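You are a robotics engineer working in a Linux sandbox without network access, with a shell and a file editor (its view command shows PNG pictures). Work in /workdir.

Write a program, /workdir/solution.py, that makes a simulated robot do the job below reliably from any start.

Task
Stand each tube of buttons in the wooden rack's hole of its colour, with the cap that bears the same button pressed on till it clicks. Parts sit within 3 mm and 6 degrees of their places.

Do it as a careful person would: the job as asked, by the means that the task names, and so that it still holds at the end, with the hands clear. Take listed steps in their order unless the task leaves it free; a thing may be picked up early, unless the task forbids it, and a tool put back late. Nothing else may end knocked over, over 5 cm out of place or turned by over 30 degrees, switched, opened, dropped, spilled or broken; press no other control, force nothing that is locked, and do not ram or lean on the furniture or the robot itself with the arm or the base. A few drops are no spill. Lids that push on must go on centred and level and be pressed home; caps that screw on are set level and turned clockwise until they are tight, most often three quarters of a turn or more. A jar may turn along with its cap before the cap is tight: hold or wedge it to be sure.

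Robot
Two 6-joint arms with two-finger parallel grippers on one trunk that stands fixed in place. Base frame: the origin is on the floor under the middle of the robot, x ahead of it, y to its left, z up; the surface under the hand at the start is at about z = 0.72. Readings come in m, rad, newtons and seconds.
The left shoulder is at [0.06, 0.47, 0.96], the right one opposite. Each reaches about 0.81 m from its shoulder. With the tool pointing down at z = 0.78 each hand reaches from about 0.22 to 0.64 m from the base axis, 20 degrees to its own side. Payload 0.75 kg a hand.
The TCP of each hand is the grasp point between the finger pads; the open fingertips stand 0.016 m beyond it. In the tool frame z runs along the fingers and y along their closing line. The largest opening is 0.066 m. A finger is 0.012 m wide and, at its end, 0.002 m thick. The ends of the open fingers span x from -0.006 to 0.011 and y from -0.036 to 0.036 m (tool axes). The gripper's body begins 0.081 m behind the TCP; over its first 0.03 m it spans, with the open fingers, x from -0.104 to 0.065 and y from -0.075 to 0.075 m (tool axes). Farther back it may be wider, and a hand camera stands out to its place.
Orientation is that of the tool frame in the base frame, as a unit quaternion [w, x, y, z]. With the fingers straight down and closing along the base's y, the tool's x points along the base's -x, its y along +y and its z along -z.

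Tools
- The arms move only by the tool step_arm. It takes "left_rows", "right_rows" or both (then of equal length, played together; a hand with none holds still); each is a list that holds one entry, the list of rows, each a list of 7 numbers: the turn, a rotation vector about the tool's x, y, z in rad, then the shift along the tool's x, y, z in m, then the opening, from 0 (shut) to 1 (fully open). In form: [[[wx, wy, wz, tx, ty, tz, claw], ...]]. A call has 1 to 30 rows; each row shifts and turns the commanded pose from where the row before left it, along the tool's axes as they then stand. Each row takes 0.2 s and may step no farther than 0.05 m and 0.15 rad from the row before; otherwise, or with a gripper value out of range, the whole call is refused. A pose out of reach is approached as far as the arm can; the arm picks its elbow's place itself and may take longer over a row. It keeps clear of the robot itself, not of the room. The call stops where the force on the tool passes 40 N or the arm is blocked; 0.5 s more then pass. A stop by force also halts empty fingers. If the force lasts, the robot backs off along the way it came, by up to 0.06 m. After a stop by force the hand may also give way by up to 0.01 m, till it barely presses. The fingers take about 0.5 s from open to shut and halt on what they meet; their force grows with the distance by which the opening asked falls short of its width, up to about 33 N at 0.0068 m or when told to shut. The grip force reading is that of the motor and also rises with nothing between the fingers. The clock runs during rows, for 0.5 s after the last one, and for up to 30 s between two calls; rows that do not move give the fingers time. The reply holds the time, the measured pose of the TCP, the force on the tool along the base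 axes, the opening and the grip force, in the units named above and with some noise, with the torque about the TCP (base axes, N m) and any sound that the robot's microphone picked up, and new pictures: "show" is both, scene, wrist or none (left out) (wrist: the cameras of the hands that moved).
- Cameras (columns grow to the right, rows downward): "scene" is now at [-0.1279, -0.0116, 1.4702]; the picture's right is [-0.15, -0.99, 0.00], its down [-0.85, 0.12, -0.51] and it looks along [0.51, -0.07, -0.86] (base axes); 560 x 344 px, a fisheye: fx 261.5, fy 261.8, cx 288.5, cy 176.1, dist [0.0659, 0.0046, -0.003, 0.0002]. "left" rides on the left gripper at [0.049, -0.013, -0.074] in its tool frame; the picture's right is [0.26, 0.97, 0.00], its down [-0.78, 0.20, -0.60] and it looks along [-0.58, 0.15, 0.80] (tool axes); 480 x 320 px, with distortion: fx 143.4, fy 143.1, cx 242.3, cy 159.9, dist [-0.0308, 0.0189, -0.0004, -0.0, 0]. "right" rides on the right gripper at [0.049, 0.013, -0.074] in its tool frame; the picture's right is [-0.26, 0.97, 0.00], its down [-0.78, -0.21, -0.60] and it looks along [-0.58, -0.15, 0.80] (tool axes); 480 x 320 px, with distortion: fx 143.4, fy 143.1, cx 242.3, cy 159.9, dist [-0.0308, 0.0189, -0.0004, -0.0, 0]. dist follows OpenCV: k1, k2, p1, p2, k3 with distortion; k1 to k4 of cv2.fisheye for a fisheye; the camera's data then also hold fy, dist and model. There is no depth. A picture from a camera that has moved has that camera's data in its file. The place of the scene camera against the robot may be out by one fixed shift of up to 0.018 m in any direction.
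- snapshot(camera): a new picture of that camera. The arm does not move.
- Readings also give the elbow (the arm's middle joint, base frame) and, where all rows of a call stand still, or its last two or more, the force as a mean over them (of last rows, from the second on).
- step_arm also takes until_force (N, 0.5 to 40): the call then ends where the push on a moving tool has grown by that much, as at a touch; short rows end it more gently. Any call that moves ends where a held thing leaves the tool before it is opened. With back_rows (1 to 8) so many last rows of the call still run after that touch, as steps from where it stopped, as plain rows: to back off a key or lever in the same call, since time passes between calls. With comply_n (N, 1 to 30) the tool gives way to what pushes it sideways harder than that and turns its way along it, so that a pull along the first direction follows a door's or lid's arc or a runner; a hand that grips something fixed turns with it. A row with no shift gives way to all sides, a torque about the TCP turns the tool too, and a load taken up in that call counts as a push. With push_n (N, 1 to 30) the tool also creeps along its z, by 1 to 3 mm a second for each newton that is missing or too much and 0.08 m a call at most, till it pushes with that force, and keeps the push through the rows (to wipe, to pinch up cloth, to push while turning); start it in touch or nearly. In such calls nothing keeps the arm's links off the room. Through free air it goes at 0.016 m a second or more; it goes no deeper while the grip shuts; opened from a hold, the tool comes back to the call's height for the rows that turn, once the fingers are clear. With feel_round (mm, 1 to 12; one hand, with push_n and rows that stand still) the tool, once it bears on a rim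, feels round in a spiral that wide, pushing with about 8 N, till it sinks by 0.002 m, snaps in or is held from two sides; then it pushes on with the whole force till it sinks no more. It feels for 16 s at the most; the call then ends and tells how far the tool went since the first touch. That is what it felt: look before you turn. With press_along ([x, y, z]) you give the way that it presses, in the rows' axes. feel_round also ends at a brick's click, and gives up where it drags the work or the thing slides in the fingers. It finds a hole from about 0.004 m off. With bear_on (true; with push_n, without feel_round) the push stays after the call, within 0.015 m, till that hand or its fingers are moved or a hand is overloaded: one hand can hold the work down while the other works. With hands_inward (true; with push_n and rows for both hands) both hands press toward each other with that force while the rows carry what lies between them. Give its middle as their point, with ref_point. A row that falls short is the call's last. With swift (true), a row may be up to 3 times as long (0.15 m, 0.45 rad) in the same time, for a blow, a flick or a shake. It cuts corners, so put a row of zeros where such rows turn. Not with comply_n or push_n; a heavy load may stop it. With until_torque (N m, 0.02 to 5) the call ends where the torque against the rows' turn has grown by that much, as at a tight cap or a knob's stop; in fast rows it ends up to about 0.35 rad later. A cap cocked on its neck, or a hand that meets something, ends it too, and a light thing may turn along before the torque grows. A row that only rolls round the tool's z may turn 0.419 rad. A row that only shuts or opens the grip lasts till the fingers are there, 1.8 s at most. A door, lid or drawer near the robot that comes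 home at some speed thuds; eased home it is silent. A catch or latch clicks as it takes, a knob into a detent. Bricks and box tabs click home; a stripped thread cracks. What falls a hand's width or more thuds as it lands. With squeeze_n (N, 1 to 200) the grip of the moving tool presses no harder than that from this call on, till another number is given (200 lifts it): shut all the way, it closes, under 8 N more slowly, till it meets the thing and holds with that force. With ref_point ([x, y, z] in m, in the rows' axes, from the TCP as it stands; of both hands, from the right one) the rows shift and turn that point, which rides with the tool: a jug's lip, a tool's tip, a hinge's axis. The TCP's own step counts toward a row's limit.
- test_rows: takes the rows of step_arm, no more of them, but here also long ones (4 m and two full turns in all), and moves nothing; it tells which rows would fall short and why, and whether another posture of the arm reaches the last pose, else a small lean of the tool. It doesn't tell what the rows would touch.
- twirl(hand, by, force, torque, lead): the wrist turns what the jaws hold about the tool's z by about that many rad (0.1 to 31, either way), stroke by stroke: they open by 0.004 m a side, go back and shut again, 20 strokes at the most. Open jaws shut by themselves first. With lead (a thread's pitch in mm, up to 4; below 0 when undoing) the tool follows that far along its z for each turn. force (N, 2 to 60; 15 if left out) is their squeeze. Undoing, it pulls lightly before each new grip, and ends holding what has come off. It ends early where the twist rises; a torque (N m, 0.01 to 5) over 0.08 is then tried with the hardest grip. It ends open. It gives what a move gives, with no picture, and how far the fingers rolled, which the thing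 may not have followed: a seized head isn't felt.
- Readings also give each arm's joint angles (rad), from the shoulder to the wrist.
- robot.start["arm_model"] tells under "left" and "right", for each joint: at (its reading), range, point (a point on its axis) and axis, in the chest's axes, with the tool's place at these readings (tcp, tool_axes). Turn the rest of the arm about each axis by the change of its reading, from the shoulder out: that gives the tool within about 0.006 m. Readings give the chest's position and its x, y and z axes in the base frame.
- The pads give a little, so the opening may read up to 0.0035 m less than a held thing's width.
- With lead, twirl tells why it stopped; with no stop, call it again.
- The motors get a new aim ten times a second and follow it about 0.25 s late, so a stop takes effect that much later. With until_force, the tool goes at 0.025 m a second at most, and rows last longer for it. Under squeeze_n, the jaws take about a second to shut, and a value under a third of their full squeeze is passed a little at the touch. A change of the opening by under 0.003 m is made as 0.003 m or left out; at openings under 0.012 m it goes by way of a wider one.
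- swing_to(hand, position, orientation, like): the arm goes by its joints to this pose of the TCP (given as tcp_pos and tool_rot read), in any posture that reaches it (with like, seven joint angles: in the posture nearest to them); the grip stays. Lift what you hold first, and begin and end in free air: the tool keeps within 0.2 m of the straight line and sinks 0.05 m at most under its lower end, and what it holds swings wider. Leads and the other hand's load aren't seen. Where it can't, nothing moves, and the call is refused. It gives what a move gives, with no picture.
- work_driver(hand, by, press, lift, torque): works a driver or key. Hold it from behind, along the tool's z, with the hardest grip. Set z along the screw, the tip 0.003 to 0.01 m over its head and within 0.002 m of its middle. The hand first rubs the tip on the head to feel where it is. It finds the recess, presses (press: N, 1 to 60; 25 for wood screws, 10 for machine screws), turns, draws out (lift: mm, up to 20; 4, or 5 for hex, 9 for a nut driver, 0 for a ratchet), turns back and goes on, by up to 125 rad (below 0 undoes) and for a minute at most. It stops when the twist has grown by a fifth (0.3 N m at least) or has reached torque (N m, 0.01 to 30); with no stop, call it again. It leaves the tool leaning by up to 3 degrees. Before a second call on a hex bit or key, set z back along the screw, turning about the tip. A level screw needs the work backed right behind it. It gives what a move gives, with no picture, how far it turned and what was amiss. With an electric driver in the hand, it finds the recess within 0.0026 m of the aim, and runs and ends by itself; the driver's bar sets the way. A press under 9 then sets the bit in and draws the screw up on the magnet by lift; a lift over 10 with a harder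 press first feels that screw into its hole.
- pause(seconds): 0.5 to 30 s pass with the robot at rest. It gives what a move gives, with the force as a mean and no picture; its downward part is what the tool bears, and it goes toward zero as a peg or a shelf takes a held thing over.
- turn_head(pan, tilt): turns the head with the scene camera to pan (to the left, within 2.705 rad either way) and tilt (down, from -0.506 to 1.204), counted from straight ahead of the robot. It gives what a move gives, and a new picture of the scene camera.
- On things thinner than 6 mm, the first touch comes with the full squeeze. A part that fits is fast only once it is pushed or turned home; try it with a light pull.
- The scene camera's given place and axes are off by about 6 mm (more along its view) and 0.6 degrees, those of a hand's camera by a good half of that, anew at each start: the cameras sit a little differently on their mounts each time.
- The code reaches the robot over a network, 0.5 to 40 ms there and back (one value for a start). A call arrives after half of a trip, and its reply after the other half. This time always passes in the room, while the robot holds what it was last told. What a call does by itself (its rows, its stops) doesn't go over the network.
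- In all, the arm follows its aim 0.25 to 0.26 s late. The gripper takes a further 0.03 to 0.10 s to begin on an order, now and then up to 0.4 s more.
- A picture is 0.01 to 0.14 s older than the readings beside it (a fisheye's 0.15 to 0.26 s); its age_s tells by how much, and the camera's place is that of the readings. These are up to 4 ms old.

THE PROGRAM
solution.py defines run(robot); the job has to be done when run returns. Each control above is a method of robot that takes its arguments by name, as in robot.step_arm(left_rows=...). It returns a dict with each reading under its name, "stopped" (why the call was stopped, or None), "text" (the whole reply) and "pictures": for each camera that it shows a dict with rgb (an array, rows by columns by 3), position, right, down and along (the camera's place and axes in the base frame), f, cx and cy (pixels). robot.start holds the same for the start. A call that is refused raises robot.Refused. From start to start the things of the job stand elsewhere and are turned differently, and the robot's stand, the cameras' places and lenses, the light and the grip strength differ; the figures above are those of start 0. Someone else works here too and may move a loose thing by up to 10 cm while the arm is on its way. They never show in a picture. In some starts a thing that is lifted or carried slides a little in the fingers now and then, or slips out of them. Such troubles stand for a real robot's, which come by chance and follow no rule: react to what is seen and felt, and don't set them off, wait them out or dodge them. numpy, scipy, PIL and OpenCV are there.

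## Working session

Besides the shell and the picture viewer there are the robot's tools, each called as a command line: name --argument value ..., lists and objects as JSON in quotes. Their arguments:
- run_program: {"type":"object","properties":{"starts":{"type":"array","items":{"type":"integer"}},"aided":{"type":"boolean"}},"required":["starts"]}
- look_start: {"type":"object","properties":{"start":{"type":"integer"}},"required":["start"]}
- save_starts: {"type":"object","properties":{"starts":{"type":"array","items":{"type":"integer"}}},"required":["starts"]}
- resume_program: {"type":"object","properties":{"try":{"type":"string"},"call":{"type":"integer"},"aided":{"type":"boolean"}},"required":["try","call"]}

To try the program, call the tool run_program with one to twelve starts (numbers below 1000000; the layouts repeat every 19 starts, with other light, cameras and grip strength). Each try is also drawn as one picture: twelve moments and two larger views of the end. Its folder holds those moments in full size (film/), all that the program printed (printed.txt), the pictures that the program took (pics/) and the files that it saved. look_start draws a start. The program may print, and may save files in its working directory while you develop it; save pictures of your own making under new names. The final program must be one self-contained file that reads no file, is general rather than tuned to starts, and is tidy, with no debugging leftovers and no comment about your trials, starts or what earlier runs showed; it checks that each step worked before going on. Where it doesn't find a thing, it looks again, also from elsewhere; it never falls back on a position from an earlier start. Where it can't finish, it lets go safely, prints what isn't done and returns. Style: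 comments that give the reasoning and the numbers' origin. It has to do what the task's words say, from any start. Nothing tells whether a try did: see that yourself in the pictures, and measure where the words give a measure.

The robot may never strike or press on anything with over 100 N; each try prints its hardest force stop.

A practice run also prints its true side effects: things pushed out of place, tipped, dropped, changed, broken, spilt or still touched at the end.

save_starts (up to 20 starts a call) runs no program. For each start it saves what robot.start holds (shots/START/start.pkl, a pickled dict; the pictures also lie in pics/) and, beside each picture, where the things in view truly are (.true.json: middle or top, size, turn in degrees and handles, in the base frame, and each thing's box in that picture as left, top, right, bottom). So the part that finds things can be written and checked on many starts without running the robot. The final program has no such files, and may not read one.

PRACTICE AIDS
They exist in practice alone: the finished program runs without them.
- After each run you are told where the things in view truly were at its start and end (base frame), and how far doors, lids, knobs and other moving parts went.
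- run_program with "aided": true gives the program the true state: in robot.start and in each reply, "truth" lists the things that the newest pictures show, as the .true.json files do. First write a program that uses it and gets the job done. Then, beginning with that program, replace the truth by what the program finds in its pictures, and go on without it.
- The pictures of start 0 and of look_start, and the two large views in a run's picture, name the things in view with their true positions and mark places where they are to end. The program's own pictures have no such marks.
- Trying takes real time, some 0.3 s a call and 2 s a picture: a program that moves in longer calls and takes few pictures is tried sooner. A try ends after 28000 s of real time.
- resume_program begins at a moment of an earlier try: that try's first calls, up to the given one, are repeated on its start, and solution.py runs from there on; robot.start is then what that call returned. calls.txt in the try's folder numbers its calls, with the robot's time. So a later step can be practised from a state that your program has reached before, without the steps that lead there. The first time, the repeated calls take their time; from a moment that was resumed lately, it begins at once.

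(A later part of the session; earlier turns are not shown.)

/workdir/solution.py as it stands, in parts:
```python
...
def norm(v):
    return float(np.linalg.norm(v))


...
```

View /workdir/runs/025_start41112/film.png

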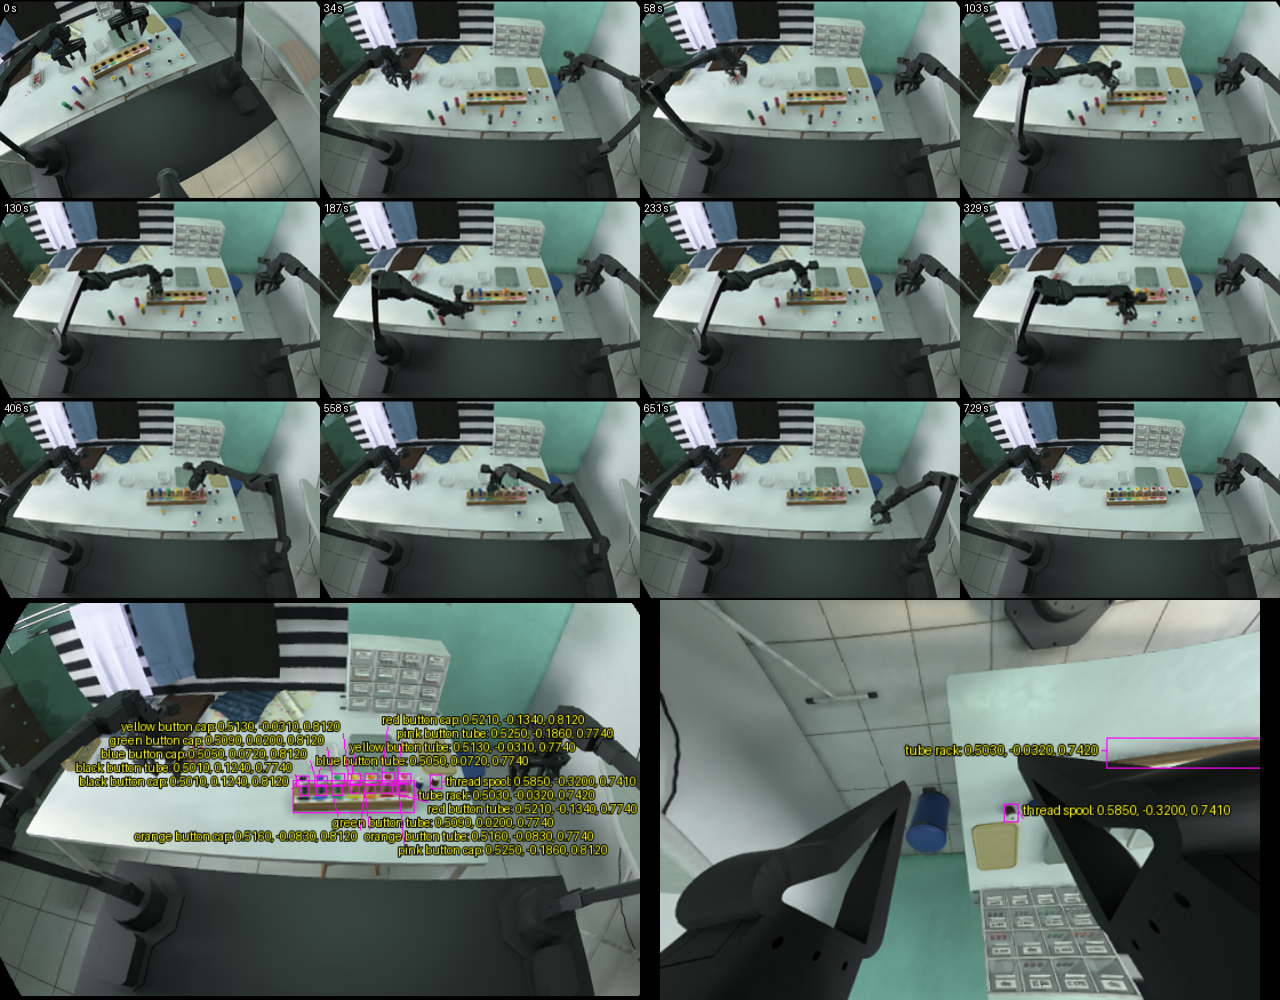

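```bash
cd /workdir && ls runs/025_start41112 runs/025_start41112/film && for d in runs/025_*; do echo $d; cat $d/printed.txt; done; grep -n "open(\|import \|pickle\|truth\|dbg\|start [0-9]\|trial\|earlier run" solution.py; sed -n 1330,1736p solution.py
```

```text
runs/025_start41112:
calls.txt
film
film.png
pics
printed.txt
solution.py

runs/025_start41112/film:
00_0s.png
01_34s.png
02_58s.png
03_103s.png
04_130s.png
05_187s.png
06_233s.png
07_329s.png
08_406s.png
09_558s.png
10_651s.png
11_729s.png
runs/025_start41011
all seven tubes stand capped in their holes
runs/025_start41112
the black cap is not where it was
all seven tubes stand capped in their holes
runs/025_start41213
the orange cap is not where it was
all seven tubes stand capped in their holes
runs/025_start41314
all seven tubes stand capped in their holes
runs/025_start41415
all seven tubes stand capped in their holes
runs/025_start41516
all seven tubes stand capped in their holes
runs/025_start41617
all seven tubes stand capped in their holes
runs/025_start41718
all seven tubes stand capped in their holes
runs/025_start41819
all seven tubes stand capped in their holes
runs/025_start41920
all seven tubes stand capped in their holes
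runs/025_start42021
the blue cap is not where it was
all seven tubes stand capped in their holes
runs/025_start42122
all seven tubes stand capped in their holes
17:import re
19:import cv2
20:import numpy as np
21:from scipy.ndimage import distance_transform_edt, maximum_filter
22:from scipy.optimize import linear_sum_assignment
23:from scipy.spatial.transform import Rotation
    fingers, in the tool's axes."""
    def filled(*spans):
        return block(*[np.linspace(a, b, int((b - a) / 0.011) + 2) if a < b else [a] for a, b in spans])

    parts = [filled((-0.104, 0.065), (-0.075, 0.075), (-0.081, -0.081)),
             filled((0.065, 0.065), (-0.075, 0.075), (-0.12, -0.092)),
             filled((0.035, 0.067), (-0.03, 0.03), (-0.068, -0.068))]
    for s in (-1, 1):
        V = finger_hull(gap, s).reshape(4, 4, 3)
        V = np.concatenate([V, (V[:, 1:2] + V[:, 3:]) / 2], 1)
        parts += [V[:-1] + t * np.diff(V, axis=0) for t in (0, 0.25, 0.5, 0.75)]
    return np.vstack([part.reshape(-1, 3) for part in parts])


def grasp_foot(kind, lean):
    """The foot of an upright thing in the axes of the tool that takes it at this lean.

    Its axis crosses the pads' middle line. A tube is held 15 mm below its top, so that the hand
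    stays above the others; a cap at half its height, the fingertips 2 mm above the table."""
    if kind == "tube":
        point, height = [0.003, 0, 0.002], TUBE_H - 0.015
    else:
        point, height = [0.0035, 0, 0.016 - (0.006 - 0.0054 * abs(np.sin(lean))) / np.cos(lean)], CAP_H / 2
    return point - height * tool_axes(0, lean).T @ UP


def clearance(X, posts, rack):
    """Least distance of each set of points X from the upright posts (x, y, radius, top),
    from the rack and from the deck. All stand on the table, so the way down is as free."""
    def solid(side, above):
        return np.where((side > 0) & (above > 0), np.hypot(side, above), np.maximum(side, above)).min(-1)

    side = np.abs((X - rack[0]) @ rack[1])[..., :2] - RACK_HALF
    least = np.minimum(solid(side.max(-1), X[..., 2] - RACK_TOP),
                       solid(X[..., 0] - DECK_FRONT, X[..., 2] - DECK_TOP))
    for x, y, radius, top in posts.tolist():
        least = np.minimum(least, solid(np.hypot(X[..., 0] - x, X[..., 1] - y) - radius, X[..., 2] - top))
    return least


def strain(q):
    """Cost of postures. With the elbow nearly straight, friction reads as a force near the
    40 N stop; with the wrist nearly straight, its two rolling joints spin."""
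    cost = (6 * np.maximum(1.15 - q[..., 2], 0) ** 2 + 15 * np.maximum(0.6 - q[..., 4], 0) ** 2
            + 0.05 * (q[..., 3] ** 2 + q[..., 5] ** 2) + 10 * np.maximum(q[..., 2] - 2.6, 0))
    return np.where((q[..., 2] > 0.55) & (q[..., 4] > 0.28), cost, np.inf)


def pose_costs(arm, place, leans, feet, gap, posts, rack, clutter):
    """For each lean, and the thing's foot in the tool's axes that goes with it, the cost and
    the tool axes of the best way to have that foot at `place`, and straight above it."""
    headings = Rotation.from_rotvec(np.outer(arm.bearing(place) + TURNS, UP)).as_matrix()
    R = headings @ np.array([tool_axes(0, lean) for lean in leans])[:, None]
    offset = -np.einsum("ltij,lj->lti", R, np.array(feet))
    cost = np.max([strain(arm.solve(foot + offset, R)) for foot in (place, at(place, CLEAR))], 0)
    cost += 0.1 * TURNS ** 2 + (np.asarray(leans)[:, None] - 0.3) ** 2
    ok = np.isfinite(cost)
    X = np.float32((place + offset[ok])[:, None] + hand_points(gap) @ R[ok].transpose(0, 2, 1))
    room = clearance(X, posts[np.linalg.norm(posts[:, :2] - place[:2], axis=1) < 0.17], rack)
    # The hand strays by some 2 mm, so less room than that rules a pose out; 14 mm is ample.
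    # The clutter is only roughly known, so it makes a pose dear but never rules it out.
    least = np.minimum(room, clutter.distance(X).min(-1, initial=1))
    cost[ok] += np.where(room > 0.002, 4 * np.clip(1 - least / 0.014, 0, 1.2) ** 2, np.inf)
    return cost.min(1), R[np.arange(len(leans)), cost.argmin(1)]


# --------------------------------------------------------------------- the job
# Where else to try if a part will not go in: along and across the fingers' lean. The pads
# centre it across, so the error along is the likelier one.
SEARCH = np.array([[0, 0], [0, 0], [2, 0], [-2, 0], [0, 2], [0, -2], [4, 0], [-4, 0]]) * 1e-3
# The tilt (rad) from which a thing that is let go on the table comes upright: a tube would
# fall from 0.36, where its middle is over its edge.
RIGHTS_ITSELF = {"tube": 0.2, "cap": 0.6}
TRIES = 10      # carries of one thing, after which it is given up; a press on a cap counts as three


class Job(Sight):
    """Plans the carries and makes them."""

    def __init__(self, robot):
        super().__init__(robot)
        self.table = None       # the outline of what is known to be table
        self.last = None, None  # the arm that worked last, and the thing that it set down

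    # ------------------------------------------------------------ what to do next
    def costs(self, arm, thing, place, hold=None, leans=LEANS, full=False):
        """Costs and tool axes, by lean, of taking a thing from a place or leaving it there."""
        feet = [hold.foot if hold else grasp_foot(thing.kind, lean) for lean in leans]
        play = PLAY if place[2] < TABLE + 0.005 else PLAY / 2
        return pose_costs(arm, place, leans, feet, 2 * thing.radius + play, self.posts(thing, full),
                          self.rack(), self.clutter)

    def doubts(self, thing):
        """Added costs, by arm and lean, so that what has failed is tried another way."""
        costs = np.zeros((2, len(LEANS)))
        for arm, lean in thing.failed:
            costs[self.arms.index(arm)] += 0.5 * (np.abs(LEANS - lean) < 0.15)
        return costs

    def stance(self, hold, place, tilt=0.04):
        """Cost and tool axes of the best way to have the held thing at a place: upright, or
        if need be tilted by up to `tilt`. A tube's hole allows it about 0.08 rad."""
        tilts = np.array([0, -0.5, 0.5, -1, 1]) * tilt
        cost, R = self.costs(hold.arm, hold.thing, place, hold, hold.lean + tilts)
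        cost += 30 * np.abs(tilts)
        return cost.min(), R[cost.argmin()]

    def axes_for(self, hold, place, tilt=0.04):
        cost, R = self.stance(hold, place, tilt)
        if not np.isfinite(cost):
            raise Trouble(f"no room for the {hold.arm.side} hand with the {hold.thing.name}")
        return R

    def spots(self, thing, near=0.0):
        """Free places in front of the rack to set a thing down, the nearer to y = `near` the better."""
        o, Q = self.rack()
        places = block(np.arange(-0.3, 0.31, 0.02), np.arange(-0.18, -0.085, 0.015), [TABLE - RACK_TOP])
        places = o + places @ Q.T
        posts = self.posts(thing)
        room = np.min(np.linalg.norm(places[:, None, :2] - posts[:, :2], axis=2) - posts[:, 2], 1, initial=1)
        room = np.minimum(room, self.clutter.distance(places))
        # The fingers need 35 mm round a thing's middle, and the hand 90 mm from the deck.
        merit = np.minimum(room, 0.06) - 0.1 * np.abs(places[:, 1] - near)
        merit -= np.maximum(DECK_FRONT + 0.09 - places[:, 0], 0)
        chosen = []
        for k in np.argsort(-merit):
            if room[k] > 0.035 and places[k, 0] > DECK_FRONT + 0.045 and len(chosen) < 8 \
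                    and cv2.pointPolygonTest(self.table, tuple(places[k, :2]), True) > -0.015 \
                    and all(norm(places[k] - spot) > 0.04 for spot in chosen):
                chosen.append(places[k])
        return chosen

    def plan(self, thing, direct, relay):
        """Cost, arm, lean and goal of the best next carry: home, or to a spot on the way there."""
        def both(place, full=False):
            return np.array([self.costs(arm, thing, place, full=full)[0] for arm in self.arms])

        take, leave = both(at(thing.xy, TABLE)) + self.doubts(thing), both(self.home(thing))
        plans = [(take + leave + (0 if direct else np.inf), None)]
        for spot in self.spots(thing) if relay else []:
            there = both(spot, not direct)
            plans.append((take + there + (there + leave).min() + 1.5, spot))    # 1.5: the second carry
        cost, spot = min(plans, key=lambda plan: plan[0].min())
        k, lean = np.unravel_index(cost.argmin(), cost.shape)
        return cost.min(), self.arms[k], LEANS[lean], spot

    def shut_in(self, thing):
        """Whether the tubes, once in the rack, would bar the way to it."""
        place = at(thing.xy, TABLE)
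        now, later = (min(self.costs(arm, thing, place, full=full)[0].min() for arm in self.arms)
                      for full in (False, True))
        return later > now + 2

    def next_step(self):
        """The cheapest carry that is open: first what would be shut in, then tubes, then caps.
        A cost under 2.5 means ample room and an easy posture, so no detour is looked for."""
        def effort(plan):
            """Changing arms takes time, and what has been set down should be taken on at once."""
            return plan[0] + 0.5 * (plan[1] is not self.last[0]) - 2 * (plan[4] is self.last[1])

        seated = {thing.index for thing in self.things if thing.done}
        loose = [thing for thing in self.things if thing.xy is not None and thing.tries < TRIES]
        ready = [thing for thing in loose if thing.kind == "tube" or thing.index in seated]
        for things in ([thing for thing in loose if self.shut_in(thing)],
                       [thing for thing in ready if thing.kind == "tube"], ready):
            for relay in (False, True):
                plans = [(*self.plan(thing, thing in ready, relay), thing) for thing in things]
                best = min(plans, default=[np.inf], key=effort)
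                if best[0] < (np.inf if relay else 2.5):
                    return best
        return None

    # ------------------------------------------------------------------- handling
    def pick(self, arm, thing, lean):
        """Take a thing off the table, looking again at each stage of the way down."""
        hold = Hold(arm, thing, grasp_foot(thing.kind, lean), lean)
        R = self.axes_for(hold, at(thing.xy, TABLE))
        turn = np.arctan2(-R[0, 1], R[1, 1]) - arm.bearing(thing.xy)
        z = CLEAR + 0.04 - (R @ hold.foot)[2]
        self.find_again(self.look_at(arm, thing.xy, z, min(lean, 0.45), turn), thing, 0.012)
        R = self.axes_for(hold, at(thing.xy, TABLE))
        arm.opening = 2 * thing.radius + PLAY
        self.go(arm, at(thing.xy - (R @ hold.foot)[:2], CLEAR + 0.025), R)
        # First to where the fingertips are still over it, then round it.
        for above, near in ((0.04 if thing.kind == "tube" else 0.03, 0.003), (0, 0.0013)):
            target = at(thing.xy, TABLE + above)
            arm.move(target - R @ hold.foot, R, step=0.02 if above else 0.007)
            arm.settle(target, R, hold.foot, near, 0.0015 + above / 8)
            foot = self.find_again(self.look(arm), thing, 0.006 if above else 0.004)
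        p, axes = arm.pose()
        hold.foot = axes.T @ (foot - p) * [1, 0, 1]     # the pads will centre it
        arm.grip(0)
        self.check_grip(hold)
        self.hold, hold.origin, thing.xy = hold, at(foot, TABLE), None
        self.see_held()
        arm.move(at(p, CLEAR) - (R @ hold.foot)[2] * UP, R, step=0.015)
        self.check_grip(hold)
        self.see_held()
        return hold

    def check_grip(self, hold):
        if not hold.firm():
            raise Trouble(f"the {hold.thing.name} is not in the fingers (gap {hold.arm.gap:.4f} m)")

    def hover(self, hold, place, z, tilt=0.04):
        """Carry the held thing till its foot is at the height z above a place, and measure it."""
        for _ in range(3):
            lean, R = hold.lean, self.axes_for(hold, place, tilt)
            self.go(hold.arm, at(place, CLEAR) - R @ hold.foot, R)
            hold.arm.move(at(place, z) - R @ hold.foot, R)
            self.check_grip(hold)
            view = self.see_held()
            if hold.lean == lean:
                break
        return R, view

    def release(self, hold, play):
        """Open by just this much, so as not to touch the neighbours, and go straight up."""
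        arm = hold.arm
        arm.relax()
        arm.grip(2 * hold.thing.radius + play)
        self.hold = None
        p, R = arm.pose()
        arm.move(p + 0.035 * UP, R, step=0.009)
        arm.opening = OPEN

    def set_down(self, hold, spot, tilt):
        arm, thing = hold.arm, hold.thing
        R, _ = self.hover(hold, spot, TABLE + 0.018, tilt)
        arm.move(spot - 0.002 * UP - R @ hold.foot, R, step=0.004, learn=False)
        thing.xy = arm.where(hold.foot)[:2]
        self.release(hold, PLAY)
        self.find_again(self.look(arm), thing, 0.012)

    def enter(self, hold, rim):
        """Find the way into the hole or onto the tube, whose edge is at the height `rim`. A part
        is in when it has sunk 5 mm below that, which is more than the height should be off."""
        arm, thing = hold.arm, hold.thing
        R, view = self.hover(hold, self.home(thing), rim + 0.02)
        if not view.shows_rack:
            self.check_rack(arm, self.home(thing), hold.lean)
            R, _ = self.hover(hold, self.home(thing), rim + 0.02)
        for along, across in SEARCH:
            target = at(self.home(thing), rim + 0.005) + along * np.cross(R[:, 1], UP) + across * R[:, 1]
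            arm.move(target - R @ hold.foot, R, step=0.005)
            arm.settle(target, R, hold.foot, 0.0014)
            arm.lower(target, R, hold.foot, rim - 0.005, 1.2, 4)    # more would cock a cap in the pads
            if thing.clicked:
                return R
            # A part that rests on the edge can turn in the fingers and so seem to sink.
            lean = hold.lean
            if arm.where(hold.foot)[2] < rim - 0.005:
                self.see_held()
                if abs(hold.lean - lean) < 0.12 and arm.where(hold.foot)[2] < rim - 0.002:
                    return R
            self.rise(arm, arm.pose()[0][2] + 0.022)
            self.check_grip(hold)
            self.see_held()
            if hold.lean != lean:
                R, _ = self.hover(hold, self.home(thing), rim + 0.02)
        raise Trouble(f"the {thing.name} does not go in")

    def seat_tube(self, hold):
        arm, tube = hold.arm, hold.thing
        R, home = self.enter(hold, RACK_TOP), self.home(tube)
        # The hole guides it now: go halfway from where it is to where the hole is thought to be.
        bottom = at((home + arm.where(hold.foot)) / 2, home[2] + 0.001)
        arm.move(bottom - R @ hold.foot, R, step=0.005, learn=False)
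        if arm.where(hold.foot)[2] > home[2] + 0.005:
            arm.lower(home, R, hold.foot, home[2] + 0.004, 2, 8)
        if arm.where(hold.foot)[2] > RACK_TOP - 0.012:      # from there on it would slide down by itself
            raise Trouble(f"the {tube.name} does not go down its hole")
        self.release(hold, PLAY / 2)
        self.confirm(arm, tube)

    def click(self, arm, cap, R, point, z, most):
        """Press, with up to `most` newtons, till the cap is heard to snap home or `point` sinks
        past the height z. A hand that holds the cap keeps under the robot's stop at 40 N."""
        try:
            arm.lower(self.home(cap), R, point, z, 2.5, most, 2,
                      lambda: cap.clicked or self.hold and arm.force[2] > 34)
        except Stopped as stop:
            print(f"{cap.name}: {stop}")

    def seat_cap(self, hold):
        arm, cap = hold.arm, hold.thing
        self.pressed, cap.clicked = cap, False
        R = self.enter(hold, MOUTH)
        if not cap.clicked:     # beyond 15 N or so it would slide in the fingers
            self.click(arm, cap, R, hold.foot, self.home(cap)[2] - 0.005, 15)
        self.release(hold, PLAY / 2)
        self.confirm(arm, cap)

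    def press_top(self, cap):
        """Press on the button of a cap that has not clicked, with the tips of the shut fingers."""
        costs, axes = zip(*[self.costs(arm, cap, self.home(cap)) for arm in self.arms])
        costs = np.array(costs) + self.doubts(cap) + [[0.5 * (arm is not self.last[0])] for arm in self.arms]
        i, k = np.unravel_index(costs.argmin(), costs.shape)
        arm, R, top = self.arms[i], axes[i][k], self.home(cap) + (CAP_H + 0.002) * UP
        cap.failed.append((arm, LEANS[k]))
        cap.tries += 3
        tip = np.array([0.0038 + 0.005 * np.sign(LEANS[k]), 0, 0.016])      # their lowest corner
        self.go(arm, top + 0.03 * UP - R @ tip, R)
        self.confirm(arm, cap)
        self.go(arm, top + 0.03 * UP - R @ tip, R)
        arm.grip(0)
        arm.move(top + 0.005 * UP - R @ tip, R, step=0.007)
        arm.settle(top + 0.005 * UP, R, tip, 0.0015)
        self.pressed = cap
        arm.lower(top, R, tip, top[2] - 0.010, 1, 1)
        self.click(arm, cap, R, tip, top[2] - 0.010, 50)
        arm.relax()
        arm.move(top + 0.025 * UP - R @ tip, R, step=0.009)
        arm.grip(OPEN)
        self.confirm(arm, cap)

    # -------------------------------------------------------------- the whole job
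    def carry_out(self, arm, lean, spot, thing):
        self.last, self.pressed = (arm, None if spot is None else thing), None
        thing.tries += 1
        thing.failed.append((arm, lean))
        hold = self.pick(arm, thing, lean)
        if spot is not None:
            self.set_down(hold, spot, RIGHTS_ITSELF[thing.kind])
        elif thing.kind == "tube":
            self.seat_tube(hold)
        else:
            self.seat_cap(hold)
        thing.failed.pop()

    def free_hands(self):
        """Set down what is still held after a mishap, and get the hands open and clear."""
        if hold := self.hold:
            arm, thing = hold.arm, hold.thing
            self.rise(arm, arm.pose()[0][2] + CLEAR - arm.where(hold.foot)[2])
            arm.grip(0)         # fingers that have lost their thing need time to show it
            if hold.firm():
                hold.tries += 1
                tilt = RIGHTS_ITSELF[thing.kind] * hold.tries       # at worst it is laid down
                spots = self.spots(thing, arm.pose()[0][1]) + [hold.origin]
                self.set_down(hold, min(spots, key=lambda spot: self.stance(hold, spot, tilt)[0]), tilt)
        self.hold = None
        for arm in self.arms:
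            if arm.opening == 0 and arm.gap > 0.01:
                arm.grip(arm.gap + PLAY)
            self.rise(arm, CLEAR + 0.03)
            if arm.opening < OPEN:
                arm.grip(OPEN)

    def inspect(self):
        """Look over the rack once more; whether all was as it was thought to be."""
        views = [self.look_at(self.nearer_arm(self.hole(k)), self.hole(k), 0.93) for k in (1, 3, 5)]
        changed = False
        for tube, cap in zip(self.things[:7], self.things[7:]):
            nearest = sorted(views, key=lambda view: norm(view.tcp - self.home(tube)))
            capped = any(self.at_home(view, cap) for view in nearest)
            there = capped or any(self.at_home(view, tube) for view in nearest)
            changed |= (tube.done, cap.done) != (there, capped)
            tube.done, cap.done = there, capped
        return not changed

    def advance(self):
        """Do the next thing that is to be done; False if there is none."""
        self.free_hands()
        for thing in self.things:
            if thing.done and thing.kind == "cap" and not thing.clicked and thing.tries < TRIES:
                self.press_top(thing)
                return True
            if not thing.done and thing.xy is None and thing.searches < 2 + len(thing.missed) < 8:
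                self.find_lost(self.last[0] or self.arms[0], thing)
                return True
        if step := self.next_step():
            self.carry_out(*step[1:])
            return True
        return not self.inspect()

    def start(self):
        """Find everything. Only where the things and the rack stand is it surely table."""
        self.survey()
        o, Q = self.rack()
        corners = o + block(*np.outer([*RACK_HALF, 0], [-1, 1])) @ Q.T
        self.table = cv2.convexHull(np.float32(np.r_[self.posts()[:, :2], corners[:, :2]]))

    def leave(self):
        self.free_hands()
        for arm in self.arms:
            self.park(arm)

    def repeat(self, step, times):
        """Take a step again as long as it goes wrong or has more to do; whether it came to its end."""
        for _ in range(times):
            try:
                if not step():
                    return True
            except (Trouble, self.robot.Refused, np.linalg.LinAlgError) as trouble:
                print(trouble)
        return False


def run(robot):
    job = Job(robot)
    if job.repeat(job.start, 3):
        job.repeat(job.advance, 80)     # 14 things take about 20 steps
    job.repeat(job.leave, 6)
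    undone = [thing.name + " not clicked" * thing.done for thing in job.things
              if not thing.done or thing.kind == "cap" and not thing.clicked]
    print("not done: " + ", ".join(undone) if undone else "all seven tubes stand capped in their holes")
```

```bash
cd /workdir && cmp solution.py runs/025_start42122/solution.py && echo same file && cp solution.py dev/final_025.py && python3 - <<'E'
import numpy as np
# rack x,y,turn ; tube (=cap) x,y in mm, black..pink, copied from the run's report
D={41011:((445,120,-90),[455,276,455,225,455,172,456,120,456,68,455,16,455,-36]),
41112:((503,-32,-86),[501,124,505,72,509,20,513,-31,516,-83,521,-134,525,-186]),
41213:((445,20,-90),[454,176,454,124,455,71,455,20,455,-32,455,-85,454,-136]),
41314:((552,63,-91),[564,219,563,167,563,114,563,63,561,10,562,-41,560,-94]),
41415:((558,80,-88),[562,236,564,184,566,132,567,80,569,29,571,-24,572,-76]),
41516:((511,-19,-88),[516,137,518,84,520,33,521,-18,523,-70,524,-123,525,-174]),
41617:((508,-26,-91),[521,129,520,77,520,25,519,-27,517,-78,517,-130,515,-182]),
41718:((515,-2,-89),[522,155,524,102,524,50,526,-1,527,-54,527,-105,528,-158]),
41819:((555,30,-92),[570,185,568,133,566,82,564,29,563,-22,561,-74,559,-127]),
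41920:((395,120,-90),[405,276,405,223,405,171,405,120,404,67,404,16,405,-35]),
42021:((495,-80,-90),[504,76,505,24,505,-28,505,-79,505,-132,505,-184,506,-236]),
42122:((452,44,-91),[465,201,465,149,463,96,463,45,461,-7,460,-59,459,-111])}
for s,((x,y,t),p) in D.items():
    t=np.radians(t);u=np.array([np.cos(t),np.sin(t)]);v=np.array([-u[1],u[0]])
    H=np.array([x,y])+np.outer((np.arange(7)-3)*52,u)+9.8*v
    print(s,np.linalg.norm(np.reshape(p,(7,2))-H,axis=1).max().round(1),'mm worst')
E
```

```text
same file
41011 1.2 mm worst
41112 1.6 mm worst
41213 1.0 mm worst
41314 2.0 mm worst
41415 1.3 mm worst
41516 1.5 mm worst
41617 1.5 mm worst
41718 1.5 mm worst
41819 1.0 mm worst
41920 1.3 mm worst
42021 1.2 mm worst
42122 1.8 mm worst
```

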